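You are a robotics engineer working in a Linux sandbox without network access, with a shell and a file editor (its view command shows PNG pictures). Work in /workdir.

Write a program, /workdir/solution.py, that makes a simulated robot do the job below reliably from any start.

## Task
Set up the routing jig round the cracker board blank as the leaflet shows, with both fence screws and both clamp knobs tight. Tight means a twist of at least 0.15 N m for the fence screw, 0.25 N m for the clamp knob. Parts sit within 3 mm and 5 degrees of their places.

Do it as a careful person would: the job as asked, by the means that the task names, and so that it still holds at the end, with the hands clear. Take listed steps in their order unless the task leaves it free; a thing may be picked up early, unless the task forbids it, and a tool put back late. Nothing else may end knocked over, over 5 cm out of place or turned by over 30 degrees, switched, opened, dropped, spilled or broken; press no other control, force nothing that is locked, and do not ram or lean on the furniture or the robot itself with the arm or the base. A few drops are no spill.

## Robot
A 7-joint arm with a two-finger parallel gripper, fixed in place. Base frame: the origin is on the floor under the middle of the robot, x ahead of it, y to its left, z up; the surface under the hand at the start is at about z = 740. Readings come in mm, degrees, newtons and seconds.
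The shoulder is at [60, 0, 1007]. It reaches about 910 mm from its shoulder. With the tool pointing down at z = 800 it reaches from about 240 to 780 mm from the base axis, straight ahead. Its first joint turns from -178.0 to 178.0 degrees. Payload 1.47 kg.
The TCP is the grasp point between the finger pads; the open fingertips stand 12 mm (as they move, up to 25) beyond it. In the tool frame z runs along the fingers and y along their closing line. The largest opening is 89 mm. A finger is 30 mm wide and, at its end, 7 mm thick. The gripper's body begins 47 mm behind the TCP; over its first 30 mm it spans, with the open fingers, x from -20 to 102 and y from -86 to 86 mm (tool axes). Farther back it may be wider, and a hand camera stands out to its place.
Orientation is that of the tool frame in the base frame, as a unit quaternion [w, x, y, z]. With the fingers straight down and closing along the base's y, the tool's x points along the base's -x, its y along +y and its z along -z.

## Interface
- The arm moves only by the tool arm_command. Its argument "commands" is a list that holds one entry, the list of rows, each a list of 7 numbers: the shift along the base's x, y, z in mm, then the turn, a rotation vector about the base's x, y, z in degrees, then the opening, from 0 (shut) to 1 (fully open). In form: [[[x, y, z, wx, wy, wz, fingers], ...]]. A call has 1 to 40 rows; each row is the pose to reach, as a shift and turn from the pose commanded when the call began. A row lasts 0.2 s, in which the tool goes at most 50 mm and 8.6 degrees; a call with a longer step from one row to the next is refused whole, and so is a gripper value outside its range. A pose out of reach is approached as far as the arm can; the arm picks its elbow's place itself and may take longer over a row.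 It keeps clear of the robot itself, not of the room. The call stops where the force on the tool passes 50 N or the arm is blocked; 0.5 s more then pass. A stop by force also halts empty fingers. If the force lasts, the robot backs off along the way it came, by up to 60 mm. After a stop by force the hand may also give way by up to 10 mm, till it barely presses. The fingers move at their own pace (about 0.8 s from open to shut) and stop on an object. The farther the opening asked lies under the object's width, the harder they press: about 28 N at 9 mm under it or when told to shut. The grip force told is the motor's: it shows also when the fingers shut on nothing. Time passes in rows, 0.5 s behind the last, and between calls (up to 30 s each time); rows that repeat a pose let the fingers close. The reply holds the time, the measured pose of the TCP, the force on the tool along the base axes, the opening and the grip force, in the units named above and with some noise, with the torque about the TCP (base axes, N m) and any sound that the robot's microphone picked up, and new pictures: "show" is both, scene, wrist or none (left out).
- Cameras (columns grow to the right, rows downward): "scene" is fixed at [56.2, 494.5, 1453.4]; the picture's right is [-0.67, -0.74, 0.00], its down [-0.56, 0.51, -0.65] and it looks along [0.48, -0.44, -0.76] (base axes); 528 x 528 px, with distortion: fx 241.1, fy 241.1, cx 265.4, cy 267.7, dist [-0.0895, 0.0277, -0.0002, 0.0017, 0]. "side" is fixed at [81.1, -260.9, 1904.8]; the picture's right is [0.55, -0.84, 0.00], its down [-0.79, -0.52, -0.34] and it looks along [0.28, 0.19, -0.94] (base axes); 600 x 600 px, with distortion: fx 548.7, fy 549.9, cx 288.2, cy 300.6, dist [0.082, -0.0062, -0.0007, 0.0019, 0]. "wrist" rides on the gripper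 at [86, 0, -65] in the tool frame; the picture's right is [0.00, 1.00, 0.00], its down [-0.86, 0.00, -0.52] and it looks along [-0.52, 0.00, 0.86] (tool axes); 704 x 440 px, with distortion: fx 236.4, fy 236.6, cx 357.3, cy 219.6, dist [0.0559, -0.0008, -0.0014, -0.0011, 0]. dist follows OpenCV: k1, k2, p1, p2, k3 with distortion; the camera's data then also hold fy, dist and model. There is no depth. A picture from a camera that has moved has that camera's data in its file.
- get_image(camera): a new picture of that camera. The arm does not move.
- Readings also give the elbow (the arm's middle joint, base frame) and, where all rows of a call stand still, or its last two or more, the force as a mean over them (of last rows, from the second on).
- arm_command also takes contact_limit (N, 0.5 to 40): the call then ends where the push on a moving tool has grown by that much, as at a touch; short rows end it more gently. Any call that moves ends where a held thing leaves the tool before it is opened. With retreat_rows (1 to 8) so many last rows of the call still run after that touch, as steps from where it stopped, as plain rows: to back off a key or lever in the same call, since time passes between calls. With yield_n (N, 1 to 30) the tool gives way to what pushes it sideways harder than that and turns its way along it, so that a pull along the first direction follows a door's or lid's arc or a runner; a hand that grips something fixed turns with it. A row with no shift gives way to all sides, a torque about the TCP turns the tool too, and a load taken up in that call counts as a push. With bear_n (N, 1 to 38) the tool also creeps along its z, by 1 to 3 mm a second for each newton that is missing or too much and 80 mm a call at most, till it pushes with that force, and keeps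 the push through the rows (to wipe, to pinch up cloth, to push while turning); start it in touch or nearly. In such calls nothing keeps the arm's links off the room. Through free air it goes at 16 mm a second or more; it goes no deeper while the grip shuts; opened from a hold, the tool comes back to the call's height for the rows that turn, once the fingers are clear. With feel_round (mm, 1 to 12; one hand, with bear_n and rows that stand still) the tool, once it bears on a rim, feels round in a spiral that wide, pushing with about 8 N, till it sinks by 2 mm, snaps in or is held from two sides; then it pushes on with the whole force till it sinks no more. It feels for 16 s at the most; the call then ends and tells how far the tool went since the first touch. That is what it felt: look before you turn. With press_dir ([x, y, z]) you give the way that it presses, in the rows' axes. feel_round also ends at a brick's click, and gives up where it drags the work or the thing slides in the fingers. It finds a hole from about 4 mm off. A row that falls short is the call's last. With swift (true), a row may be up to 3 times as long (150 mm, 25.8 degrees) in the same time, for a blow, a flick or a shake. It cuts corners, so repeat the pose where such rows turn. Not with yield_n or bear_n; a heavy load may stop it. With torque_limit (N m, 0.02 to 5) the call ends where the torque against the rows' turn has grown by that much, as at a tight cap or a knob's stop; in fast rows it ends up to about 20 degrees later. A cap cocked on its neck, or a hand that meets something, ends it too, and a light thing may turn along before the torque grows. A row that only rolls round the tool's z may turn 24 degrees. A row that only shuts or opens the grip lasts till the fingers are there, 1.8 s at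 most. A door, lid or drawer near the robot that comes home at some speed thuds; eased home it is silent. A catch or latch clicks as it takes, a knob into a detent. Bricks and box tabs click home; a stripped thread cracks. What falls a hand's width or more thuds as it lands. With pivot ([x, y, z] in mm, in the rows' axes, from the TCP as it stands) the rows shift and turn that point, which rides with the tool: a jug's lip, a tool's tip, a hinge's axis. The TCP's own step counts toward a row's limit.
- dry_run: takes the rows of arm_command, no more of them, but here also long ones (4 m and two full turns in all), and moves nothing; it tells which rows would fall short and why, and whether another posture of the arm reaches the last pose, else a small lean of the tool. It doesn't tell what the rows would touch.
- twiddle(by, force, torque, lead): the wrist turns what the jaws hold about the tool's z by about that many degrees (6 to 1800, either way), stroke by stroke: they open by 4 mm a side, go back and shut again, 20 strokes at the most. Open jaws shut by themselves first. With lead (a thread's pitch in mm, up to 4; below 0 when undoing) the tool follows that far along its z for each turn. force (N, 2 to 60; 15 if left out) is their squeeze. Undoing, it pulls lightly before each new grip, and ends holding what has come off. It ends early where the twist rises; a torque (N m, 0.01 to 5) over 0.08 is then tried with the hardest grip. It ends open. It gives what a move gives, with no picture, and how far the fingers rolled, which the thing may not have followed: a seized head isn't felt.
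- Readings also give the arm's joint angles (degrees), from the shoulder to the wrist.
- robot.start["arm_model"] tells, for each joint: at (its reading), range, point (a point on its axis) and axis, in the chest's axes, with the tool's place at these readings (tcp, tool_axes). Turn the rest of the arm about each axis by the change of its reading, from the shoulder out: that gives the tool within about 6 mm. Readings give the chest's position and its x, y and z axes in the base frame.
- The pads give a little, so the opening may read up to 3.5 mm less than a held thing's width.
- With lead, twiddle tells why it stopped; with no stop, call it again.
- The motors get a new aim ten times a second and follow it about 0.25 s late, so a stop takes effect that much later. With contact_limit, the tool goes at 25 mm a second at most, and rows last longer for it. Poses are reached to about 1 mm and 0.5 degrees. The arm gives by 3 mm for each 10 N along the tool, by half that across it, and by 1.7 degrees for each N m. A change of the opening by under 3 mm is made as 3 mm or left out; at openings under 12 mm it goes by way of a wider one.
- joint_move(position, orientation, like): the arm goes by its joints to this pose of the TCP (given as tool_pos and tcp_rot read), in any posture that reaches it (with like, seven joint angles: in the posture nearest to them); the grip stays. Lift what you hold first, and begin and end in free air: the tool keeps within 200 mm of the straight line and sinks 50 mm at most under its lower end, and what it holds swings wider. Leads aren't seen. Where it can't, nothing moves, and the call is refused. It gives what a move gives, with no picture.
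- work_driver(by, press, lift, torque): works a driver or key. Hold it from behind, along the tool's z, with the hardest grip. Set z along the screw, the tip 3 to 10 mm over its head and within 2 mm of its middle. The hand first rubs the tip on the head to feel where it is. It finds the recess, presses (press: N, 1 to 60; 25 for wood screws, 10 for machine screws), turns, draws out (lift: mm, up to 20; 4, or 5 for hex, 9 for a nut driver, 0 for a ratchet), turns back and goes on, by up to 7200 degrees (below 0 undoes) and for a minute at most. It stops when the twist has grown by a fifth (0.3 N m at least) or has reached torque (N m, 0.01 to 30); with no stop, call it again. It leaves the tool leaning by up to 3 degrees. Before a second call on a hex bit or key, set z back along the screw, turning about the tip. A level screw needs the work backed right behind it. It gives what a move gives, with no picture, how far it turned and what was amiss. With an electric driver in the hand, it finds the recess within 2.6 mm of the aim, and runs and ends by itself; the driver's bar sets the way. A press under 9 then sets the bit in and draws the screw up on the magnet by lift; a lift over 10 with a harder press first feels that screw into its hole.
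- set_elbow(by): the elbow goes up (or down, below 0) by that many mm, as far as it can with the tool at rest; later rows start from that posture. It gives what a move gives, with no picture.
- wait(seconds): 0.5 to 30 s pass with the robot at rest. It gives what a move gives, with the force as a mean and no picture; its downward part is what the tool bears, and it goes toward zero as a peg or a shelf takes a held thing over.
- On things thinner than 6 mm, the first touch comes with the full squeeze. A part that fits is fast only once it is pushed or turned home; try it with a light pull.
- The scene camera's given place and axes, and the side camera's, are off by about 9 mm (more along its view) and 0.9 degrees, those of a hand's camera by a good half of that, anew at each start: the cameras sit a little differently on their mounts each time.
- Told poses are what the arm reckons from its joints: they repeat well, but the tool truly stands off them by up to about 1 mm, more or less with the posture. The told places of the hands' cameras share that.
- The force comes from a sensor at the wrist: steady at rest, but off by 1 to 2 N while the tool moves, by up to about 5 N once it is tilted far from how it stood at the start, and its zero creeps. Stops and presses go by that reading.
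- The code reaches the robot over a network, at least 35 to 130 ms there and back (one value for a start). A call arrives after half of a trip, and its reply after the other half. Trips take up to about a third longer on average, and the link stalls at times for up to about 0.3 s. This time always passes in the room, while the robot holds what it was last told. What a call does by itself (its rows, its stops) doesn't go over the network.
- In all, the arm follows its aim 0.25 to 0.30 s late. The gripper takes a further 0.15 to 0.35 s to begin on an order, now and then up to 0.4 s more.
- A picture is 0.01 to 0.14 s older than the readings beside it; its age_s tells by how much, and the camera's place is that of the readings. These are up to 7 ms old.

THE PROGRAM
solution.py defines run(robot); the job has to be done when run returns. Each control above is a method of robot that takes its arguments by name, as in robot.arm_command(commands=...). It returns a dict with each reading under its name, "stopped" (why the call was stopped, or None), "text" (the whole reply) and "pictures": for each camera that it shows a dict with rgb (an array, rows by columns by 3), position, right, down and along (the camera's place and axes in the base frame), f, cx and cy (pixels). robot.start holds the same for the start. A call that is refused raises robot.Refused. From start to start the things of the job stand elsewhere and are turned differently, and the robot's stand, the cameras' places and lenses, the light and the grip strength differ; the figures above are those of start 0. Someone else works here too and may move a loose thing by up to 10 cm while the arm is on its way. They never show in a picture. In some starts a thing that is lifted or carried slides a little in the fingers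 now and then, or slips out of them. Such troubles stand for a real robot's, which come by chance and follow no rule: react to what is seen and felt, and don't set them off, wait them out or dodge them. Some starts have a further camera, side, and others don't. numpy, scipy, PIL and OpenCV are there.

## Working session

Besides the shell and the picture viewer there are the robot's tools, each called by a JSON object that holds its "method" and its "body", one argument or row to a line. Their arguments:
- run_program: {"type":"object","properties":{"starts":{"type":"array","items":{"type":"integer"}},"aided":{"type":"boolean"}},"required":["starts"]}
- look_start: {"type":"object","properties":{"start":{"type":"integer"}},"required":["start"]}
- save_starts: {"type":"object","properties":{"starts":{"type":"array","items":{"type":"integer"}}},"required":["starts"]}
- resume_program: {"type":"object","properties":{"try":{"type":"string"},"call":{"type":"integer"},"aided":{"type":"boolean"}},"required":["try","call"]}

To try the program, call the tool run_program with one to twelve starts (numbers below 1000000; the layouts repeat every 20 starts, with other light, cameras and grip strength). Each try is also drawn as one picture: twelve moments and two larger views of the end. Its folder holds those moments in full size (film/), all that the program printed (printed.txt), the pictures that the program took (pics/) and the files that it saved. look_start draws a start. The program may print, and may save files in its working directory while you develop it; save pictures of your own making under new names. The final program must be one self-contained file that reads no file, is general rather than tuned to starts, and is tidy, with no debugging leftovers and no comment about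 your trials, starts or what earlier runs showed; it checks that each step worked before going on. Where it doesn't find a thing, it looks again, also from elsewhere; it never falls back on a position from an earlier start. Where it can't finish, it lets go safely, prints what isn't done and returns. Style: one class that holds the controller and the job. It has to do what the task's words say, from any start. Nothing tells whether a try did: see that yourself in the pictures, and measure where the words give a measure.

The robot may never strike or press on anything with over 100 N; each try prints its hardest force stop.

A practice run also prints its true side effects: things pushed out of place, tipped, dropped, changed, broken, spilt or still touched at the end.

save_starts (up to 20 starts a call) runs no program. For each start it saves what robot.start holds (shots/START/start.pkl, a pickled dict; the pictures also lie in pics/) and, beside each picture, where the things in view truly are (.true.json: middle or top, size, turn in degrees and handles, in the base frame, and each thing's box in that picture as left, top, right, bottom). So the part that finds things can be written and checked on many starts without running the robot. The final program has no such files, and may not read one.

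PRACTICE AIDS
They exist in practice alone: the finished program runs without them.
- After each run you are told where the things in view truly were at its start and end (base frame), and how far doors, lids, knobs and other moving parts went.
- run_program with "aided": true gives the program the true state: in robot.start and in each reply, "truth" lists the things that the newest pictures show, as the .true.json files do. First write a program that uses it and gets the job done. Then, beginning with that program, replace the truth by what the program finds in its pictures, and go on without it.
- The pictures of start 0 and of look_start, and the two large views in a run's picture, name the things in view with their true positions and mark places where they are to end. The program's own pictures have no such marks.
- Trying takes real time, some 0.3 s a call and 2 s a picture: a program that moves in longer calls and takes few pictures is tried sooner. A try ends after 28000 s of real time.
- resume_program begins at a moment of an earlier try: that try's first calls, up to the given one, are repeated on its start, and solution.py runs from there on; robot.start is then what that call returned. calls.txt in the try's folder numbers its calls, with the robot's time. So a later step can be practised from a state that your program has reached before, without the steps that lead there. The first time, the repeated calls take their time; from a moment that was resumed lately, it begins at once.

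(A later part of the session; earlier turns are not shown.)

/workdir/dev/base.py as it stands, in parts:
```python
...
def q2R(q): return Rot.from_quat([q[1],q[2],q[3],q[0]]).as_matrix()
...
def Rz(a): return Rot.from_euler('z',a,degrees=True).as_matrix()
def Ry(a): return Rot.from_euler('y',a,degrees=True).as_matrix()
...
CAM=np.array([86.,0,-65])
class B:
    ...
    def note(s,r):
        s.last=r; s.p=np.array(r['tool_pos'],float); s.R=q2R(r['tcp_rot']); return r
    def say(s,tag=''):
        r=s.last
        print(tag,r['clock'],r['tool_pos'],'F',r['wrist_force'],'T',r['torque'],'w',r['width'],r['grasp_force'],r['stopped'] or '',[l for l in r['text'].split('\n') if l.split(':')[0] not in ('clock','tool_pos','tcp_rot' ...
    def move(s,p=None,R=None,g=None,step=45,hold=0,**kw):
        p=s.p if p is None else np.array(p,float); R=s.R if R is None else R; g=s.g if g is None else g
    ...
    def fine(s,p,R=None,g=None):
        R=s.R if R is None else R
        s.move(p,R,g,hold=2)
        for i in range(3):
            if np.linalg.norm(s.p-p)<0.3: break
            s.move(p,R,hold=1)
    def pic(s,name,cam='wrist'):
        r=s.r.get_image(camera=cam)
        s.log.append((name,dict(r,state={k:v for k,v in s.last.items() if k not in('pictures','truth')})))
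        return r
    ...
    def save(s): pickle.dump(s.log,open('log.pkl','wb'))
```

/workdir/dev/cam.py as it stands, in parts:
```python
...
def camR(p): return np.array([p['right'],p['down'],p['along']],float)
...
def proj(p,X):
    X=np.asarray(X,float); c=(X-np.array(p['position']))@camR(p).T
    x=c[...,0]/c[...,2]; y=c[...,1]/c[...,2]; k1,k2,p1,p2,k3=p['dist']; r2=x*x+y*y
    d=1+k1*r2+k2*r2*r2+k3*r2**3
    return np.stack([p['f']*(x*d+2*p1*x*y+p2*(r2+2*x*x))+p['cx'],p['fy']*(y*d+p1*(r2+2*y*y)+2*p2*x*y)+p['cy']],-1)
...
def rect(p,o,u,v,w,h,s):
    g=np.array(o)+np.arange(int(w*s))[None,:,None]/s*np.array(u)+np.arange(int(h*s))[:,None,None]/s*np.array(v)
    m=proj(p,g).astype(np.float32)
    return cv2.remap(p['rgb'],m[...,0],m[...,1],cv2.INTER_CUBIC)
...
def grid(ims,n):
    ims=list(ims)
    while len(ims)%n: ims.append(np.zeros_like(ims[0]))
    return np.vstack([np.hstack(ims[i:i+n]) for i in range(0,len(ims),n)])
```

```bash
cd /workdir; cat >> dev/base.py <<'EOF'
    def wrap(s,a): return (a+180)%360-180
    def travel(s,p,yaw,tilt=0,g=None):
        """cylindrical interpolation"""
        p=np.array(p,float); g=s.g if g is None else g
        S=np.array([60,0,0.])
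        def cyl(p): d=p-S; return np.array([np.hypot(d[0],d[1]),np.degrees(np.arctan2(d[1],d[0])),d[2]])
        c0,c1=cyl(s.p),cyl(p)
        y0=np.degrees(np.arctan2(s.R[0,1],-s.R[1,1]))
        t0=np.degrees(np.arctan2(-s.R[2,0],-s.R[2,2]))
        w0=s.wrap(y0-c0[1]); w1=s.wrap(yaw-c1[1])
        j7=s.last['joint angles'][6]
        if abs(w0+j7)>180: w0-=360*np.sign(w0)
        n=int(max(1,np.ceil((abs(c1[0]-c0[0])+abs(c1[2]-c0[2])+np.radians(abs(c1[1]-c0[1]))*max(c0[0],c1[0]))/45),np.ceil((abs(w1+c1[1]-w0-c0[1])+abs(tilt-t0))/8)))
        poses=[]
        for k in range(1,n+1):
            f=k/n; c=c0+(c1-c0)*f
            poses.append((S+[c[0]*np.cos(np.radians(c[1])),c[0]*np.sin(np.radians(c[1])),c[2]],Rz(c[1]+w0+(w1-w0)*f)@Ry(t0+(tilt-t0)*f)@D))
        for i in range(0,n,20):
            rows=[[float(x) for x in (*(q-s.p),*Rot.from_matrix(R@s.R.T).as_rotvec(degrees=True),g)] for q,R in poses[i:i+20]]
            s.note(s.r.arm_command(commands=[rows]))
        s.g=g
EOF
cat dev/base.py > solution.py; cat >> solution.py <<'EOF'
def run(robot):
    b=B(robot)
    b.travel([450,0,1031],0)
    tgt=np.array([450,0,900.])
    b.move(tgt,D); b.say('first')
    for d in (0.2,0.2,0.2,0.2,0.2,0.2,-0.2,-0.2,-0.2,-0.2,-0.2,-0.2,0.5,-0.5,1,-1):
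        b.note(robot.arm_command(commands=[[[d,d,d,0,0,0,1]]])); print(d,b.p,b.last['joint angles'])
    for g in (1,.75,.55,.35,.2,.1,0):
        b.move([320,0,775],D,g,hold=4); b.say('above')
        b.move([320,0,745],D,step=1,contact_limit=3); b.say(f'touch {g}')
        b.note(b.r.wait(seconds=0.5)); b.say('wait')
        b.pic(f'finger{g}')
        b.move([320,0,780],D)
    for t in (30,45,60):
        R=Rz(-90)@Ry(t)@D
        b.travel([320,0,880],-90,t,.15)
        b.move([320,0,780],R,hold=2); b.say('above')
        b.move([320,0,750],R,step=1,contact_limit=3); b.say(f'touch tilt {t}')
        b.note(b.r.wait(seconds=0.5)); b.say('wait')
        b.pic(f'tilt{t}'); b.pic(f'tilt{t}','scene')
        b.move([320,0,880],R)
    b.travel([400,0,930],0,0,1)
    for yaw,tilt,dx,dy in ((0,0,-50,0),(0,-20,-50,60),(0,20,-50,-60),(60,0,0,-50),(120,15,0,-50),(150,0,40,0),(75,-15,0,50),(0,0,-50,0),(-60,0,0,50),(-120,15,0,50),(-150,0,40,0),(-75,-15,0,-50)):
        R=Rz(yaw)@Ry(tilt)@D
        cam=np.array([470,5,758])-R@Ry(-15)@np.array([0,0,215.])
        b.travel(cam-R@CAM,yaw,tilt); b.move(hold=1); b.pic(f'cal{yaw}_{tilt}'); print(b.last['joint angles'])
    b.travel([450,0,1000],0)
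    b.travel([400,400,1100],0)
    for yaw in (0,90,-60):
        for g in (1,.3):
            b.travel([480,470,1120],yaw,0,g); b.move(hold=3); b.pic(f'g{yaw}_{g}','scene')
    b.save()
EOF
```

```text
(no output)
```

{"method": "run_program", "body": {
  "starts": [11],
  "aided": true
}}

```text
start 11: the program crashed; ended at 92 s after 71 calls; force stops 1, the hardest at 100 N; side effects: none; picture: runs/005_start11/film.png
truly, at the start (base frame, mm): routing jig base middle [460.0, 5.0, 783.0], turned -90.0 degrees; drilled fence middle [301.0, 431.0, 759.0], turned 93.0 degrees; stop peg middle [287.0, -180.0, 748.0], turned 154.0 degrees; stop peg middle [280.0, -292.0, 763.0], turned -64.0 degrees; stop peg middle [290.0, -369.0, 763.0], turned -2.0 degrees; cracker board blank middle [415.0, 431.0, 759.0], turned -89.0 degrees; trough template middle [541.0, 433.0, 767.0], turned -89.0 degrees; heel post middle [535.0, -271.0, 772.0], turned 113.0 degrees; hold-down bar middle [455.0, -315.0, 757.0], turned -90.0 degrees; heel post middle [389.0, -354.0, 772.0], turned 144.0 degrees; hold-down bar middle [553.0, -350.0, 757.0], turned 139.0 degrees; fence screw middle [277.0, -457.0, 754.0], turned 135.0 degrees; fence screw middle [544.0, -438.0, 754.0], turned 34.0 degrees; clamp knob middle [429.0, -414.0, 762.0], turned 166.0 degrees; clamp knob middle [419.0, -492.0, 762.0], turned 6.0 degrees; leaflet middle [780.0, 62.0, 873.0], turned -94.0 degrees
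truly, at the end (base frame, mm): routing jig base middle [460.0, 5.0, 783.0], turned -90.0 degrees; drilled fence middle [301.0, 431.0, 759.0], turned 93.0 degrees; stop peg middle [287.0, -180.0, 748.0], turned 154.0 degrees; stop peg middle [280.0, -292.0, 763.0], turned -64.0 degrees; stop peg middle [290.0, -369.0, 763.0], turned -2.0 degrees; cracker board blank middle [415.0, 431.0, 759.0], turned -89.0 degrees; trough template middle [541.0, 433.0, 767.0], turned -89.0 degrees; heel post middle [535.0, -271.0, 772.0], turned 113.0 degrees; hold-down bar middle [455.0, -315.0, 757.0], turned -90.0 degrees; heel post middle [389.0, -354.0, 772.0], turned 144.0 degrees; hold-down bar middle [553.0, -350.0, 757.0], turned 139.0 degrees; fence screw middle [277.0, -457.0, 754.0], turned 135.0 degrees; fence screw middle [544.0, -438.0, 754.0], turned 34.0 degrees; clamp knob middle [429.0, -414.0, 762.0], turned 166.0 degrees; clamp knob middle [419.0, -492.0, 762.0], turned 6.0 degrees; second routing jig parts board middle [435.0, -390.0, 764.0], turned -90.0 degrees
ed; the commanded pose now lies on the row's line, as far along as the tool got ["joints allow a turn about the tool's z of: [140.0, -210.0]", "stopped in row 13: the force on the tool changed by as much as was asked; the commanded pose now lies on the row's line, as far along as the tool got"]
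wait 79.9 [320.4, -0.3, 769.3] F [0.3, 0.7, 0.9] T [-0.17, 0.03, 0.03] w 12.9 0.0  ['mean force: [0.4, 0.77, 0.85]']
above 83.8 [319.1, 0.2, 779.2] F [0.6, 1.1, 1.1] T [-0.25, 0.05, 0.07] w 12.9 0.1  ['mean force: [0.86, 0.79, 0.6]', "joints allow a turn about the tool's z of: [150.0, -190.0]"]
touch tilt 45 87.1 [319.9, 0.1, 768.4] F [0.8, 1.0, 1.8] T [-0.28, 0.09, 0.11] w 12.9 0.1 stopped in row 14: the force on the tool changed by as much as was asked; the commanded pose now lies on the row's line, as far along as the tool got ["joints allow a turn about the tool's z of: [150.0, -190.0]", "stopped in row 14: the force on the tool changed by as much as was asked; the commanded pose now lies on the row's line, as far along as the tool got"]
wait 88.1 [319.9, 0.1, 768.4] F [1.1, 0.9, 1.5] T [-0.27, 0.09, 0.12] w 12.9 0.0  ['mean force: [0.92, 0.97, 1.56]']
above 91.8 [319.1, 0.8, 790.5] F [0.6, 1.3, 1.3] T [-0.27, 0.03, 0.09] w 12.9 0.0 stopped in row 5: the force on the tool passed its limit at 100 N (the readings are from after the stop); the commanded pose is now the measured one ['mean force: [-5.72, -1.54, 27.61]', "joints allow a turn about the tool's z of: [160.0, -190.0]", 'stops so far: 1, the hardest at 100 N', 'stopped in row 5: the force on the tool passed its limit at 100 N (the readings are from after the stop); the commanded pose is now the measured one']
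Traceback (most recent call last):
  File "solution.py", line 82, in run
    b.move([320,0,750],R,step=1,contact_limit=3); b.say(f'touch tilt {t}')
    ~~~~~~^^^^^^^^^^^^^^^^^^^^^^^^^^^^^^^^^^^^^^
  File "solution.py", line 29, in move
    return s.note(s.r.arm_command(commands=[rows],**kw))
                  ~~~~~~~~~~~~~~~^^^^^^^^^^^^^^^^^^^^^^
Refused: the rows must be a list of 1 to 40 entries
```

```bash
cd /workdir; cut -c1-260 runs/005_start11/printed.txt | grep -v above | sed "s/joints allow a turn about the tool's z of//"
```

```text
first 7.0 [449.6, -0.3, 900.4] F [0.1, 0.0, -0.2] T [-0.01, 0.02, 0.0] w 88.8 0.1  [": [180.0, -180.0]"]
0.2 [ 4.493e+02 -2.000e-01  8.998e+02] [-10.0, -10.4, 9.6, 139.7, 2.6, 50.6, -2.1]
0.2 [4.507e+02 5.000e-01 9.012e+02] [-9.9, -10.3, 9.7, 139.3, 2.5, 50.8, -2.0]
0.2 [4.505e+02 4.000e-01 9.010e+02] [-9.9, -10.2, 9.7, 139.4, 2.5, 50.7, -2.0]
0.2 [4.505e+02 4.000e-01 9.010e+02] [-9.9, -10.2, 9.7, 139.4, 2.5, 50.7, -2.0]
0.2 [4.505e+02 4.000e-01 9.010e+02] [-9.9, -10.2, 9.7, 139.4, 2.5, 50.8, -2.0]
0.2 [4.505e+02 4.000e-01 9.010e+02] [-9.9, -10.2, 9.7, 139.4, 2.5, 50.7, -2.0]
-0.2 [4.505e+02 4.000e-01 9.010e+02] [-9.9, -10.2, 9.7, 139.4, 2.5, 50.7, -2.0]
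-0.2 [4.505e+02 4.000e-01 9.010e+02] [-9.9, -10.2, 9.7, 139.4, 2.5, 50.7, -2.0]
-0.2 [4.505e+02 4.000e-01 9.010e+02] [-9.9, -10.2, 9.7, 139.4, 2.5, 50.7, -2.0]
-0.2 [4.505e+02 4.000e-01 9.010e+02] [-9.9, -10.2, 9.7, 139.4, 2.5, 50.7, -2.0]
-0.2 [ 4.501e+02 -8.000e-01  9.000e+02] [-10.0, -10.2, 9.6, 139.5, 2.5, 50.6, -2.2]
-0.2 [ 4.501e+02 -6.000e-01  9.000e+02] [-10.0, -10.2, 9.6, 139.5, 2.5, 50.6, -2.1]
0.5 [4.504e+02 4.000e-01 9.012e+02] [-9.9, -10.3, 9.7, 139.4, 2.5, 50.8, -2.0]
-0.5 [ 4.493e+02 -6.000e-01  8.999e+02] [-10.0, -10.4, 9.6, 139.7, 2.5, 50.5, -2.1]
1 [4.505e+02 3.000e-01 9.012e+02] [-9.9, -10.2, 9.6, 139.3, 2.5, 50.7, -2.0]
-1 [ 4.490e+02 -6.000e-01  8.997e+02] [-9.9, -10.4, 9.6, 139.7, 2.5, 50.5, -2.1]
touch 1 27.6 [320.5, 0.5, 752.6] F [0.0, 0.3, 0.4] T [0.01, 0.02, 0.0] w 88.8 0.2 stopped in row 25: the force on the tool changed by as much as was asked; the commanded pose now lies on the row's line, as far along as the tool got ["joints allow a turn about 
wait 28.6 [320.5, 0.5, 752.6] F [0.1, 0.3, 0.4] T [0.0, 0.02, 0.01] w 88.8 0.1  ['mean force: [0.1, 0.33, 0.41]']
touch 0.75 35.4 [320.4, 0.3, 759.5] F [0.2, -0.2, 0.6] T [0.03, 0.02, -0.01] w 66.9 0.0 stopped in row 18: the force on the tool changed by as much as was asked; the commanded pose now lies on the row's line, as far along as the tool got ["joints allow a turn 
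wait 36.5 [320.4, 0.3, 759.5] F [0.4, 0.0, 0.6] T [0.03, 0.02, -0.03] w 66.9 0.5  ['mean force: [0.35, 0.02, 0.52]']
touch 0.55 42.4 [321.1, -0.4, 762.8] F [0.1, 0.2, 0.4] T [-0.03, 0.0, -0.03] w 48.9 0.1 stopped in row 14: the force on the tool changed by as much as was asked; the commanded pose now lies on the row's line, as far along as the tool got ["joints allow a turn 
wait 43.4 [320.8, -0.3, 762.8] F [0.0, 0.3, 0.4] T [-0.02, 0.01, -0.01] w 48.9 0.1  ['mean force: [0.11, 0.28, 0.38]']
touch 0.35 48.9 [320.5, -0.4, 764.8] F [0.1, 0.3, 0.4] T [-0.04, 0.0, 0.0] w 30.9 0.1 stopped in row 13: the force on the tool changed by as much as was asked; the commanded pose now lies on the row's line, as far along as the tool got ["joints allow a turn ab
wait 49.9 [320.5, -0.4, 764.9] F [0.0, 0.2, 0.3] T [-0.02, 0.0, 0.0] w 30.9 0.0  ['mean force: [0.07, 0.24, 0.24]']
touch 0.2 55.3 [320.2, -0.1, 765.0] F [0.2, 0.2, 0.5] T [-0.03, -0.01, -0.01] w 18.0 0.0 stopped in row 12: the force on the tool changed by as much as was asked; the commanded pose now lies on the row's line, as far along as the tool got ["joints allow a turn
wait 56.3 [320.2, -0.1, 765.0] F [0.3, 0.1, 0.8] T [0.0, -0.01, -0.02] w 18.0 0.0  ['mean force: [0.2, 0.24, 0.74]']
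touch 0.1 61.9 [320.4, 0.7, 764.9] F [-0.2, 0.4, 1.5] T [-0.02, 0.0, -0.01] w 8.1 0.1 stopped in row 12: the force on the tool changed by as much as was asked; the commanded pose now lies on the row's line, as far along as the tool got ["joints allow a turn ab
wait 62.9 [320.3, 0.7, 764.9] F [0.3, 0.3, 0.7] T [-0.03, 0.0, 0.0] w 8.1 0.1  ['mean force: [0.29, 0.27, 0.64]']
touch 0 68.7 [320.5, -0.1, 764.2] F [0.3, 0.1, 0.3] T [-0.01, 0.02, -0.01] w 0.0 23.1 stopped in row 14: the force on the tool changed by as much as was asked; the commanded pose now lies on the row's line, as far along as the tool got ["joints allow a turn ab
wait 69.7 [320.4, -0.1, 764.2] F [0.1, 0.2, 0.1] T [-0.02, 0.02, -0.02] w 0.0 22.6  ['mean force: [0.2, 0.19, 0.23]']
touch tilt 30 78.8 [320.4, -0.3, 769.3] F [0.4, 0.9, 1.0] T [-0.19, 0.04, 0.03] w 12.9 0.2 stopped in row 13: the force on the tool changed by as much as was asked; the commanded pose now lies on the row's line, as far along as the tool got ["joints allow a tu
wait 79.9 [320.4, -0.3, 769.3] F [0.3, 0.7, 0.9] T [-0.17, 0.03, 0.03] w 12.9 0.0  ['mean force: [0.4, 0.77, 0.85]']
touch tilt 45 87.1 [319.9, 0.1, 768.4] F [0.8, 1.0, 1.8] T [-0.28, 0.09, 0.11] w 12.9 0.1 stopped in row 14: the force on the tool changed by as much as was asked; the commanded pose now lies on the row's line, as far along as the tool got ["joints allow a tur
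wait 88.1 [319.9, 0.1, 768.4] F [1.1, 0.9, 1.5] T [-0.27, 0.09, 0.12] w 12.9 0.0  ['mean force: [0.92, 0.97, 1.56]']
Traceback (most recent call last):
  File "solution.py", line 82, in run
    b.move([320,0,750],R,step=1,contact_limit=3); b.say(f'touch tilt {t}')
    ~~~~~~^^^^^^^^^^^^^^^^^^^^^^^^^^^^^^^^^^^^^^
  File "solution.py", line 29, in move
    return s.note(s.r.arm_command(commands=[rows],**kw))
                  ~~~~~~~~~~~~~~~^^^^^^^^^^^^^^^^^^^^^^
Refused: the rows must be a list of 1 to 40 entries
```

```bash
cd /workdir
cat dev/base.py > solution.py; cat >> solution.py <<'EOF'
def run(robot):
    b=B(robot)
    b.travel([450,0,1031],0)
    b.travel([400,0,930],0,0,1)
    for yaw,tilt,dx,dy in ((0,0,-50,0),(0,-20,-50,60),(0,20,-50,-60),(60,0,0,-50),(120,15,0,-50),(150,0,40,0),(75,-15,0,50),(0,0,-50,0),(-60,0,0,50),(-120,15,0,50),(-150,0,40,0),(-75,-15,0,-50)):
        R=Rz(yaw)@Ry(tilt)@D
        cam=np.array([470,5,758])-R@Ry(-15)@np.array([0,0,215.])
        b.travel(cam-R@CAM,yaw,tilt); b.move(hold=1); b.pic(f'cal{yaw}_{tilt}'); print(b.last['joint angles'])
    b.travel([450,0,1000],0)
    b.travel([400,400,1100],0)
    for yaw in (0,90,-60):
        for g in (1,.3):
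            b.travel([480,470,1120],yaw,0,g); b.move(hold=3); b.pic(f'g{yaw}_{g}','scene')
    b.save()
EOF
```

```text
(no output)
```

{"method": "run_program", "body": {
  "starts": [11],
  "aided": true
}}

```text
start 11: the program ran to its end; ended at 71 s after 59 calls; force stops 0; side effects: none; picture: runs/006_start11/film.png
truly, at the start (base frame, mm): routing jig base middle [460.0, 5.0, 783.0], turned -90.0 degrees; drilled fence middle [301.0, 431.0, 759.0], turned 93.0 degrees; stop peg middle [287.0, -180.0, 748.0], turned 154.0 degrees; stop peg middle [280.0, -292.0, 763.0], turned -64.0 degrees; stop peg middle [290.0, -369.0, 763.0], turned -2.0 degrees; cracker board blank middle [415.0, 431.0, 759.0], turned -89.0 degrees; trough template middle [541.0, 433.0, 767.0], turned -89.0 degrees; heel post middle [535.0, -271.0, 772.0], turned 113.0 degrees; hold-down bar middle [455.0, -315.0, 757.0], turned -90.0 degrees; heel post middle [389.0, -354.0, 772.0], turned 144.0 degrees; hold-down bar middle [553.0, -350.0, 757.0], turned 139.0 degrees; fence screw middle [277.0, -457.0, 754.0], turned 135.0 degrees; fence screw middle [544.0, -438.0, 754.0], turned 34.0 degrees; clamp knob middle [429.0, -414.0, 762.0], turned 166.0 degrees; clamp knob middle [419.0, -492.0, 762.0], turned 6.0 degrees; leaflet middle [780.0, 62.0, 873.0], turned -94.0 degrees
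truly, at the end (base frame, mm): routing jig base middle [460.0, 5.0, 783.0], turned -90.0 degrees; drilled fence middle [301.0, 431.0, 759.0], turned 93.0 degrees; stop peg middle [287.0, -180.0, 748.0], turned 154.0 degrees; stop peg middle [280.0, -292.0, 763.0], turned -64.0 degrees; stop peg middle [290.0, -369.0, 763.0], turned -2.0 degrees; cracker board blank middle [415.0, 431.0, 759.0], turned -89.0 degrees; trough template middle [541.0, 433.0, 767.0], turned -89.0 degrees; heel post middle [535.0, -271.0, 772.0], turned 113.0 degrees; hold-down bar middle [455.0, -315.0, 757.0], turned -90.0 degrees; heel post middle [389.0, -354.0, 772.0], turned 144.0 degrees; hold-down bar middle [553.0, -350.0, 757.0], turned 139.0 degrees; fence screw middle [277.0, -457.0, 754.0], turned 135.0 degrees; fence screw middle [544.0, -438.0, 754.0], turned 34.0 degrees; clamp knob middle [429.0, -414.0, 762.0], turned 166.0 degrees; clamp knob middle [419.0, -492.0, 762.0], turned 6.0 degrees; finishing pyramid middle [519.0, 707.0, 900.0], turned 90.0 degrees
[-11.9, -12.7, 12.4, 141.6, 3.5, 50.7, -1.6]
[-6.8, -33.1, 10.5, 168.9, 10.9, 24.3, -6.4]
[-11.7, 12.3, 13.0, 111.1, -2.1, 76.7, 2.5]
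[-12.5, -9.3, 9.3, 138.5, 1.7, 50.6, -64.3]
[-5.2, -11.2, 12.5, 142.1, -16.7, 43.9, -101.3]
[-4.0, -1.5, 2.7, 130.0, 0.0, 51.5, -151.2]
[-11.1, -7.2, -4.2, 139.6, 19.3, 49.4, -103.2]
[-19.1, -12.9, 19.4, 141.4, 5.4, 50.9, -3.5]
[-23.2, -10.1, 27.2, 138.4, 6.1, 50.6, 59.5]
[-28.5, -11.9, 22.1, 141.6, 25.5, 46.3, 95.9]
[-31.2, -1.6, 33.7, 130.1, 1.0, 51.4, 152.1]
[-25.5, -9.4, 41.6, 139.5, -11.5, 48.1, 98.5]
```

```bash
cd /workdir/dev; python3 -c "
from cam import *
import pickle
L=pickle.load(open('../runs/006_start11/log.pkl','rb'))
ims=[]
for n,r in L:
    if n[0]=='g':
        p=r['pictures']['scene']; c=proj(p,np.array(r['state']['tool_pos'])+[0,0,60]).astype(int)
        im=np.pad(p['rgb'],((150,150),(150,150),(0,0)))[c[1]+30:c[1]+270,c[0]+30:c[0]+270]
        ims.append(cv2.resize(im,None,fx=2,fy=2,interpolation=cv2.INTER_CUBIC))
save('../pics/a.png',grid(ims,3))
"
```

```text
(no output)
```

View /workdir/pics/a.png

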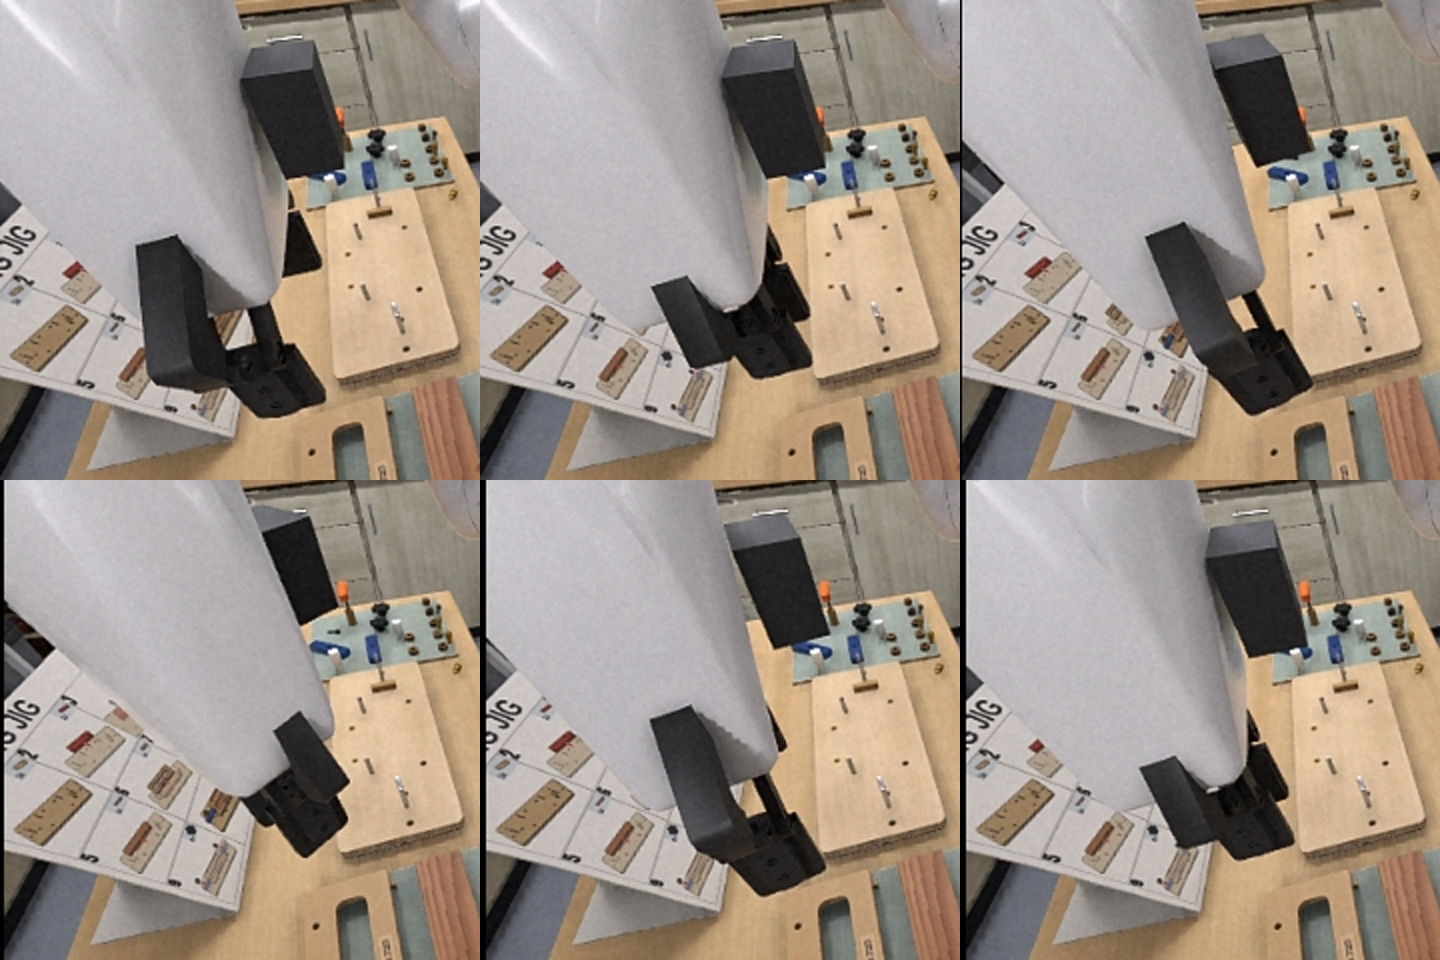

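```bash
cd /workdir/dev; cat > cal1.py <<'EOF'
from cam import *
from base import *
import pickle
L=[(n,r) for n,r in pickle.load(open('../runs/006_start11/log.pkl','rb')) if n[:3]=='cal']
H=np.array([(-210,-15),(210,-15),(-148.5,-15),(-90,-55.5),(90,-55.5),(-45,57),(45,57)])
ims=[]
for n,r in L[:8]:
    p=r['pictures']['wrist']; s=r['state']; R=q2R(s['tcp_rot'])
    print(n,(R.T@(p['position']-s['tool_pos'])).round(2),(camR(p)@R).round(4).ravel(),p['age_s'])
    for u,v in H:
        c=np.array([460+v,5-u,752])
        ims.append(rect(p,c+[15,15,0],[0,-1,0],[-1,0,0],30,30,5))
save('../pics/a.png',grid(ims,7))
EOF
python3 cal1.py
```

```text
cal0_0 [ 87.13   0.38 -64.73] [-1.900e-03  1.000e+00  9.000e-04 -8.561e-01 -1.300e-03 -5.168e-01
 -5.167e-01 -1.800e-03  8.562e-01] 0.053
cal0_-20 [ 86.86  -0.09 -64.37] [-1.500e-03  1.000e+00 -6.000e-04 -8.558e-01 -1.700e-03 -5.173e-01
 -5.173e-01 -4.000e-04  8.559e-01] 0.038
cal0_20 [ 86.75  -0.09 -65.05] [-8.000e-04  1.000e+00 -7.000e-04 -8.557e-01 -1.000e-03 -5.175e-01
 -5.175e-01  1.000e-04  8.557e-01] 0.046
cal60_0 [ 86.79   0.4  -64.69] [-7.000e-04  1.000e+00  0.000e+00 -8.552e-01 -5.000e-04 -5.183e-01
 -5.183e-01 -4.000e-04  8.552e-01] 0.031
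cal120_15 [ 86.04   0.87 -64.55] [-3.000e-04  1.000e+00  2.200e-03 -8.558e-01  9.000e-04 -5.174e-01
 -5.174e-01 -2.100e-03  8.558e-01] 0.027
cal150_0 [ 85.98   0.41 -64.58] [-1.000e-03  1.000e+00 -1.400e-03 -8.557e-01 -1.500e-03 -5.175e-01
 -5.174e-01  7.000e-04  8.557e-01] 0.022
cal75_-15 [ 86.1    0.72 -64.63] [-1.100e-03  1.000e+00 -7.000e-04 -8.563e-01 -1.200e-03 -5.165e-01
 -5.164e-01 -0.000e+00  8.564e-01] 0.031
cal0_0 [ 8.72e+01 -5.00e-02 -6.46e+01] [-6.000e-04  1.000e+00  1.100e-03 -8.561e-01 -1.000e-04 -5.167e-01
 -5.167e-01 -1.200e-03  8.561e-01] 0.027
```

View /workdir/pics/a.png

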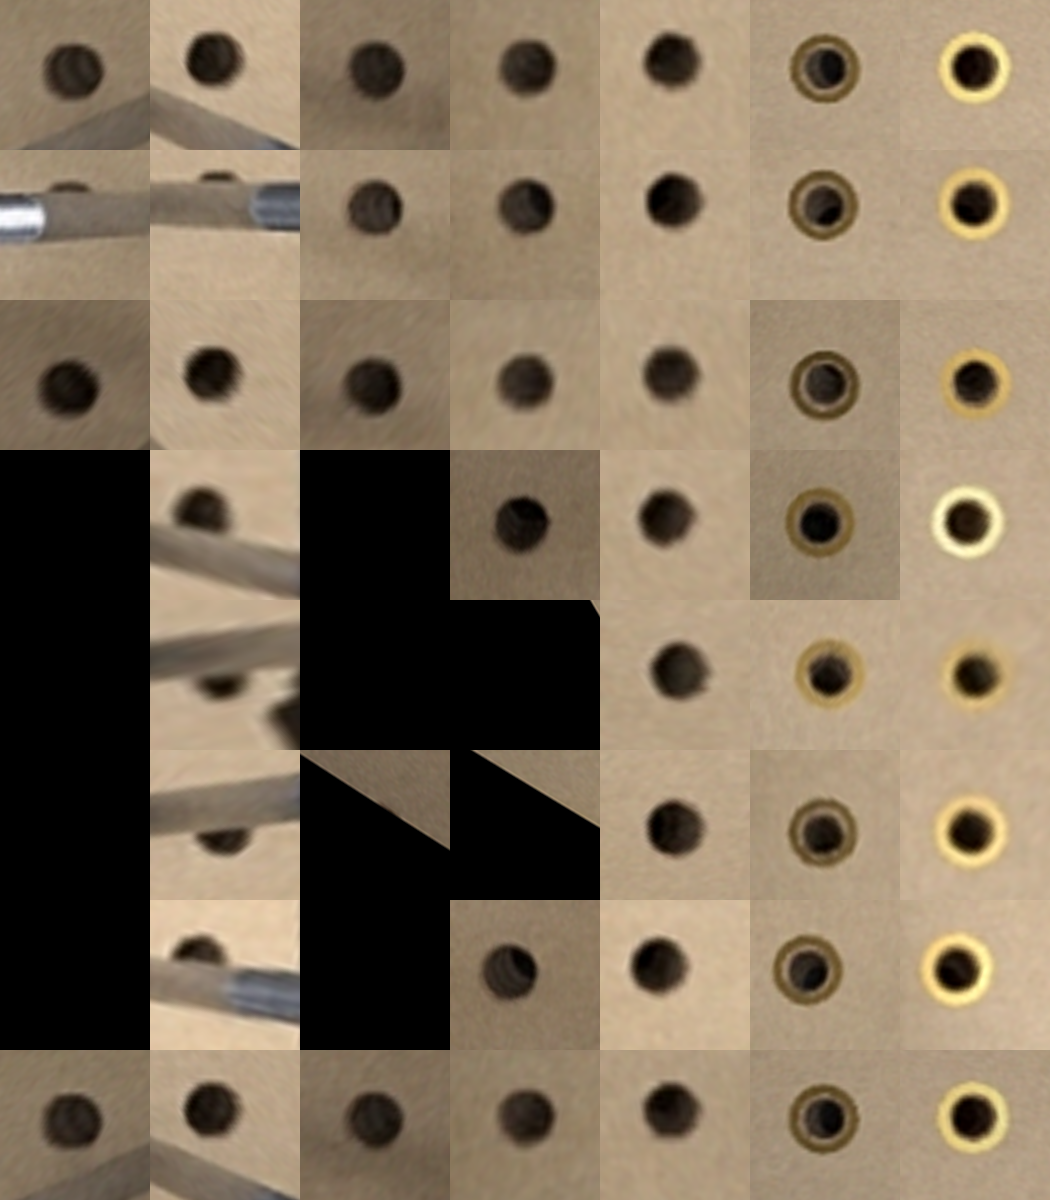

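```bash
cd /workdir/dev; cat > cal2.py <<'EOF'
from cam import *
from base import *
import pickle
from scipy.optimize import least_squares
from scipy import ndimage as ndi
np.set_printoptions(suppress=True,linewidth=200)
for s in range(0,20,3):
    st=pickle.load(open(f'../shots/{s}/start.pkl','rb')); p=st['pictures']['wrist']; R=q2R(st['tcp_rot'])
    print(s,(R.T@(p['position']-st['tool_pos'])).round(2),p['f'],p['fy'],p['cx'],p['cy'],p['dist'])
L=[(n,r) for n,r in pickle.load(open('../runs/006_start11/log.pkl','rb')) if n[:3]=='cal']
L+=[(n,r) for n,r in pickle.load(open('../runs/003_start11/log.pkl','rb')) if n[:4]=='base']
H=np.array([(-210,-15),(210,-15),(-148.5,-15),(-90,-55.5),(90,-55.5),(-45,57),(45,57)])
def circle(p,c,r0,ins):
    c=np.array(c,float); a=np.linspace(0,2*np.pi,48,endpoint=False); e=np.c_[np.cos(a),np.sin(a),0*a]
    g=p['rgb'].astype(np.float32); g=g[...,2] if ins else g.mean(2)
    for it,w in enumerate((4,3,1.5,1.5)):
        if ins and it<2: rr=np.arange(1,7,.1)
        else: rr=r0+np.arange(-w,w,.1)
        m=proj(p,c+e[:,None]*rr[None,:,None]).astype(np.float32)
        if m.min()<0 or m[...,0].max()>703 or m[...,1].max()>439: return None
        pr=cv2.remap(g,m[...,0],m[...,1],cv2.INTER_CUBIC)
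        d=ndi.gaussian_filter1d(pr,4,axis=1,order=1,mode='nearest'); k=d.argmax(1); r=rr[k]
        f=least_squares(lambda x:x[2]+e[:,:2]@x[:2]-r,[0,0,r0],loss='cauchy',f_scale=.2)
        c[:2]+=f.x[:2]
    if np.percentile(abs(f.fun),85)>.35: return None
    return c,f.x[2]
obs=[]
for i,(n,r) in enumerate(L):
    p=r['pictures']['wrist']
    for j,(u,v) in enumerate(H):
        o=circle(p,[460+v,5-u,752],7 if j>4 else 5.6,j>4)
        if o: obs.append((i,j,proj(p,o[0]),o[1]))
print(len(obs),[np.mean([o[3] for o in obs if o[1]==j]).round(2) for j in range(7)])
def camx(p,x,intr):
    C=camR(p); q=dict(p); q['position']=p['position']+C.T@x[:3]; C2=Rot.from_rotvec(x[3:6],degrees=True).as_matrix()@C
    q['right'],q['down'],q['along']=C2
    if intr: q['f']=p['f']+x[6]; q['fy']=p['fy']+x[6]; q['cx']=p['cx']+x[7]; q['cy']=p['cy']+x[8]; q['dist']=p['dist']+np.array([x[9]*.01,0,0,0,0])
    return q
for intr in (0,1):
  for jit in (0,1):
    def res(x):
        P=x[10:31].reshape(7,3); J=x[31:].reshape(-1,6)
        out=[]
        for i,j,uv,_ in obs:
            q=camx(L[i][1]['pictures']['wrist'],x[:10]+(np.r_[J[i],0,0,0,0] if jit else 0),intr)
            out.append(proj(q,P[j])-uv)
        return np.r_[np.ravel(out)/.15,(J/[.4,.4,.4,.08,.08,.08]).ravel(),x[6:10]*.01]
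    x0=np.r_[np.zeros(10),np.c_[460+H[:,1],5-H[:,0],np.full(7,752)].ravel(),np.zeros(6*len(L))]
    f=least_squares(res,x0,loss='soft_l1')
    print(intr,jit,'rms',np.sqrt(np.mean(f.fun[:2*len(obs)]**2))*.15,f.x[:10].round(2)); P=f.x[10:31].reshape(7,3); print(np.c_[5-P[:,1],P[:,0]-460,P[:,2]].round(2).T)
    if jit and not intr: print(f.x[31:].reshape(-1,6).round(2))
EOF
python3 cal2.py
```

```text
0 [ 85.97  -0.03 -64.77] 236.4 236.6 357.3 219.6 [ 0.0559 -0.0008 -0.0014 -0.0011  0.    ]
3 [ 85.9  -0.2 -64.7] 236.4 236.6 357.3 219.6 [ 0.0559 -0.0008 -0.0014 -0.0011  0.    ]
6 [ 86.7    0.16 -64.8 ] 236.4 236.6 357.3 219.6 [ 0.0559 -0.0008 -0.0014 -0.0011  0.    ]
9 [ 86.1  -0.3 -64.4] 236.4 236.6 357.3 219.6 [ 0.0559 -0.0008 -0.0014 -0.0011  0.    ]
12 [ 86.1   -0.03 -64.5 ] 236.4 236.6 357.3 219.6 [ 0.0559 -0.0008 -0.0014 -0.0011  0.    ]
15 [ 86.53  -0.3  -64.43] 236.4 236.6 357.3 219.6 [ 0.0559 -0.0008 -0.0014 -0.0011  0.    ]
18 [ 82.7  -0.1 -58.1] 236.4 236.6 357.3 219.6 [ 0.0559 -0.0008 -0.0014 -0.0011  0.    ]
64 [np.float64(5.73), np.float64(5.41), np.float64(5.34), np.float64(5.39), np.float64(5.41), np.float64(7.01), np.float64(7.53)]
0 0 rms 0.1700259503885829 [-0.92  3.34 -7.64  0.59 -0.15 -0.36 -0.    0.    0.   -0.  ]
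[[-209.8   209.91 -148.36  -89.97   89.81  -44.93   45.05]
 [ -14.42  -14.99  -14.74  -55.2   -55.27   57.23   57.15]
 [ 760.79  759.51  759.94  760.1   760.05  760.42  760.2 ]]
0 1 rms 0.0683453497926091 [-1.13  3.58 -7.12  0.48 -0.2  -0.38 -0.    0.   -0.    0.  ]
[[-210.03  209.54 -148.43  -89.95   89.75  -44.87   45.  ]
 [ -14.72  -14.98  -14.75  -55.2   -55.25   57.12   57.02]
 [ 759.76  759.75  759.41  759.75  759.8   760.23  760.27]]
[[-0.13  0.05  0.21  0.01 -0.02  0.02]
 [ 0.06  0.03 -0.19 -0.02 -0.02  0.04]
 [-0.07 -0.07  0.1  -0.03 -0.01 -0.03]
 [ 0.    0.    0.03  0.    0.01 -0.02]
 [ 0.05 -0.07  0.16 -0.01 -0.02 -0.  ]
 [ 0.07  0.02 -0.02  0.   -0.01 -0.  ]
 [-0.09  0.09  0.03 -0.01  0.03  0.01]
 [ 0.06  0.08  0.08  0.02 -0.01 -0.02]
 [-0.02 -0.07  0.01  0.    0.01  0.01]
 [-0.03 -0.08  0.25  0.    0.03 -0.01]
 [ 0.02 -0.15  0.01 -0.02  0.01  0.01]
 [-0.03  0.05  0.1   0.04 -0.02  0.02]
 [ 0.08  0.07  0.04  0.01 -0.01  0.  ]
 [ 0.    0.07 -0.17  0.02  0.06  0.  ]
 [ 0.09 -0.   -0.34 -0.03  0.    0.01]
 [ 0.02 -0.   -0.08  0.03 -0.02 -0.02]
 [-0.02 -0.02 -0.15 -0.01  0.02  0.02]
 [-0.07  0.01 -0.12  0.   -0.02 -0.02]]
1 0 rms 0.15935999226820294 [-1.12  3.37 -8.62  0.69 -0.13 -0.36  1.27 -0.31  0.59 -0.03]
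[[-209.77  209.95 -148.36  -89.93   89.74  -44.91   45.  ]
 [ -14.43  -15.07  -14.7   -55.16  -55.2    57.2    57.14]
 [ 760.71  759.23  759.84  760.04  760.03  760.34  760.19]]
1 1 rms 0.062465530680520416 [-1.39  3.34 -7.62  0.51 -0.2  -0.38  0.57 -0.3  -0.15 -0.11]
[[-210.03  209.44 -148.47  -89.98   89.79  -44.94   45.  ]
 [ -14.64  -14.79  -14.74  -55.23  -55.21   57.18   57.11]
 [ 759.93  760.04  759.52  759.76  759.85  760.17  760.27]]
```

```bash
cd /workdir; cat >> dev/base.py <<'EOF'
    def tipz(s,w): return -30+np.sqrt(55**2-(w/2-8.5)**2)
    def grip(s,w):
        s.g=float(np.clip(w/89,0,1)); return s.note(s.r.arm_command(commands=[[[0,0,0,0,0,0,s.g]]*3]))
    def guard(s,p,lim=4,step=2,**kw):
        d=np.linalg.norm(np.array(p)-s.p)
        return s.move(p,step=max(step,d/39),contact_limit=lim,**kw)
    def tr(s,name):
        T=s.r.get_image(camera='wrist')['truth']+s.r.get_image(camera='scene')['truth']
        seen=[]
        for t in T:
            x=(t['name'],t['centre'],t['yaw'],t['tilt'])
            if name in t['name'] and x not in seen: seen.append(x)
        print('TRUTH',seen)
EOF
python3 - <<'EOF'
s=open('/workdir/dev/base.py').read()
s=s.replace("""r['stopped'] or '',[l for l in r['text'].split('\\n') if l.split(':')[0] not in ('clock',""","""[l[:230] for l in r['text'].split('\\n') if l.split(':')[0] not in ("joints allow a turn about the tool's z of",'clock',""")
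open('/workdir/dev/base.py','w').write(s)
EOF
cat dev/base.py > solution.py; cat >> solution.py <<'EOF'
def run(robot):
    b=B(robot)
    b.travel([450,0,1031],0)
    b.travel([450,0,800],0,0,.2)
    for i in range(3):
        r=b.move([450,0,800+i],D,show='wrist',hold=1); p=r['pictures']['wrist']; print(p['position']-b.p, robot.get_image(camera='wrist')['pictures']['wrist']['position']-b.p)
    b.guard([450,0,770],3,1); b.say('base top')
    b.move([450,0,880],D)
    # fence
    b.travel([301,431,880],93,0,.85); b.move(hold=2)
    b.fine([301,431,800],Rz(93)@D)
    b.guard([301,431,749+4+b.tipz(50)]); b.say('down')
    b.grip(40); b.say('grip')
    b.move([301,431,870],step=20); b.say('lift'); b.pic('fence_in_hand')
    b.travel([503.5,5,860],-90)
    b.fine([503.5,5,830],Rz(-90)@D); b.say('over'); b.pic('fence_over'); b.tr('fence')
    b.guard([503.5,5,780],5,1.5); b.say('insert'); b.tr('drilled')
    b.note(robot.wait(seconds=.5)); b.say('wait')
    b.pic('fence_ins')
    b.save()
EOF
```

```text
(no output)
```

{"method": "run_program", "body": {
  "starts": [11],
  "aided": true
}}

```text
start 11: the program ran to its end; ended at 48 s after 33 calls; force stops 0; side effects: trough fence is still touched; picture: runs/007_start11/film.png
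truly, at the start (base frame, mm): routing jig base middle [460.0, 5.0, 783.0], turned -90.0 degrees; drilled fence middle [301.0, 431.0, 759.0], turned 93.0 degrees; stop peg middle [287.0, -180.0, 748.0], turned 154.0 degrees; stop peg middle [280.0, -292.0, 763.0], turned -64.0 degrees; stop peg middle [290.0, -369.0, 763.0], turned -2.0 degrees; cracker board blank middle [415.0, 431.0, 759.0], turned -89.0 degrees; trough template middle [541.0, 433.0, 767.0], turned -89.0 degrees; heel post middle [535.0, -271.0, 772.0], turned 113.0 degrees; hold-down bar middle [455.0, -315.0, 757.0], turned -90.0 degrees; heel post middle [389.0, -354.0, 772.0], turned 144.0 degrees; hold-down bar middle [553.0, -350.0, 757.0], turned 139.0 degrees; fence screw middle [277.0, -457.0, 754.0], turned 135.0 degrees; fence screw middle [544.0, -438.0, 754.0], turned 34.0 degrees; clamp knob middle [429.0, -414.0, 762.0], turned 166.0 degrees; clamp knob middle [419.0, -492.0, 762.0], turned 6.0 degrees; leaflet middle [780.0, 62.0, 873.0], turned -94.0 degrees
truly, at the end (base frame, mm): routing jig base middle [460.0, 5.0, 783.0], turned -90.0 degrees; drilled fence middle [504.0, 5.0, 770.0], turned -90.0 degrees; stop peg middle [287.0, -180.0, 748.0], turned 154.0 degrees; stop peg middle [280.0, -292.0, 763.0], turned -64.0 degrees; stop peg middle [290.0, -369.0, 763.0], turned -2.0 degrees; cracker board blank middle [415.0, 431.0, 759.0], turned -89.0 degrees; trough template middle [541.0, 433.0, 767.0], turned -89.0 degrees; heel post middle [535.0, -271.0, 772.0], turned 113.0 degrees; hold-down bar middle [455.0, -315.0, 757.0], turned -90.0 degrees; heel post middle [389.0, -354.0, 772.0], turned 144.0 degrees; hold-down bar middle [553.0, -350.0, 757.0], turned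 139.0 degrees; fence screw middle [277.0, -457.0, 754.0], turned 135.0 degrees; fence screw middle [544.0, -438.0, 754.0], turned 34.0 degrees; clamp knob middle [429.0, -414.0, 762.0], turned 166.0 degrees; clamp knob middle [419.0, -492.0, 762.0], turned 6.0 degrees; leaflet middle [780.0, 62.0, 873.0], turned -94.0 degrees
[86.3  0.  65.4] [86.2  0.  65.4]
[87.   0.3 64.3] [87.   0.3 64.3]
[87.1  0.4 64.2] [87.1  0.4 64.2]
base top 15.4 [450.6, 0.1, 785.2] F [-0.4, 0.2, 1.0] T [-0.02, 0.01, 0.01] w 18.0 0.1 ["stopped in row 20: the force on the tool changed by as much as was asked; the commanded pose now lies on the row's line, as far along as the tool got"]
down 26.8 [301.7, 431.1, 775.5] F [0.3, 0.1, 0.2] T [-0.02, 0.05, 0.01] w 75.9 0.0 []
grip 28.4 [301.7, 431.0, 775.5] F [0.1, 0.4, 0.1] T [0.14, 0.03, 0.02] w 51.9 27.6 ['mean force: [0.17, 0.0, 0.29]']
lift 30.0 [299.7, 430.6, 869.9] F [0.0, 0.0, -2.0] T [0.0, 0.01, -0.01] w 51.9 27.3 []
over 40.2 [502.6, 4.8, 829.7] F [0.1, 0.2, -2.2] T [-0.05, 0.02, 0.0] w 51.9 27.5 []
TRUTH [('drilled fence', [503.0, 5.0, 809.0], -90.0, 0), ('fence screw', [277.0, -457.0, 754.0], 135.0, 83), ('fence screw', [544.0, -438.0, 754.0], 34.0, 83)]
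insert 46.8 [503.6, 4.4, 790.7] F [-0.2, -0.1, -1.9] T [-0.01, 0.03, 0.02] w 51.9 27.8 ["stopped in row 30: the force on the tool changed by as much as was asked; the commanded pose now lies on the row's line, as far along as the tool got"]
TRUTH [('drilled fence', [504.0, 5.0, 770.0], -90.0, 0)]
wait 48.0 [503.7, 4.4, 790.9] F [-0.3, 0.0, -2.0] T [-0.01, 0.02, 0.02] w 51.9 27.8 ['mean force: [-0.17, -0.01, -1.94]']
```

```bash
cd /workdir; cat > dev/show.py <<'EOF'
import sys,pickle,glob
from cam import *
d=sorted(glob.glob('/workdir/runs/*'))[-1] if len(sys.argv)<2 or sys.argv[1]=='-' else sys.argv[1]
L=pickle.load(open(d+'/log.pkl','rb'))
ims=[r['pictures']['wrist']['rgb'].copy() for n,r in L if 'wrist' in r['pictures']]
for im,n in zip(ims,[n for n,r in L if 'wrist' in r['pictures']]): cv2.putText(im,n,(5,20),0,.6,(255,0,0),2)
save('/workdir/pics/a.png',grid(ims,int(sys.argv[2]) if len(sys.argv)>2 else min(3,len(ims))))
EOF
cd dev; python3 show.py; head -4 ../runs/007*/printed.txt
```

```text
[86.3  0.  65.4] [86.2  0.  65.4]
[87.   0.3 64.3] [87.   0.3 64.3]
[87.1  0.4 64.2] [87.1  0.4 64.2]
base top 15.4 [450.6, 0.1, 785.2] F [-0.4, 0.2, 1.0] T [-0.02, 0.01, 0.01] w 18.0 0.1 ["stopped in row 20: the force on the tool changed by as much as was asked; the commanded pose now lies on the row's line, as far along as the tool got"]
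```

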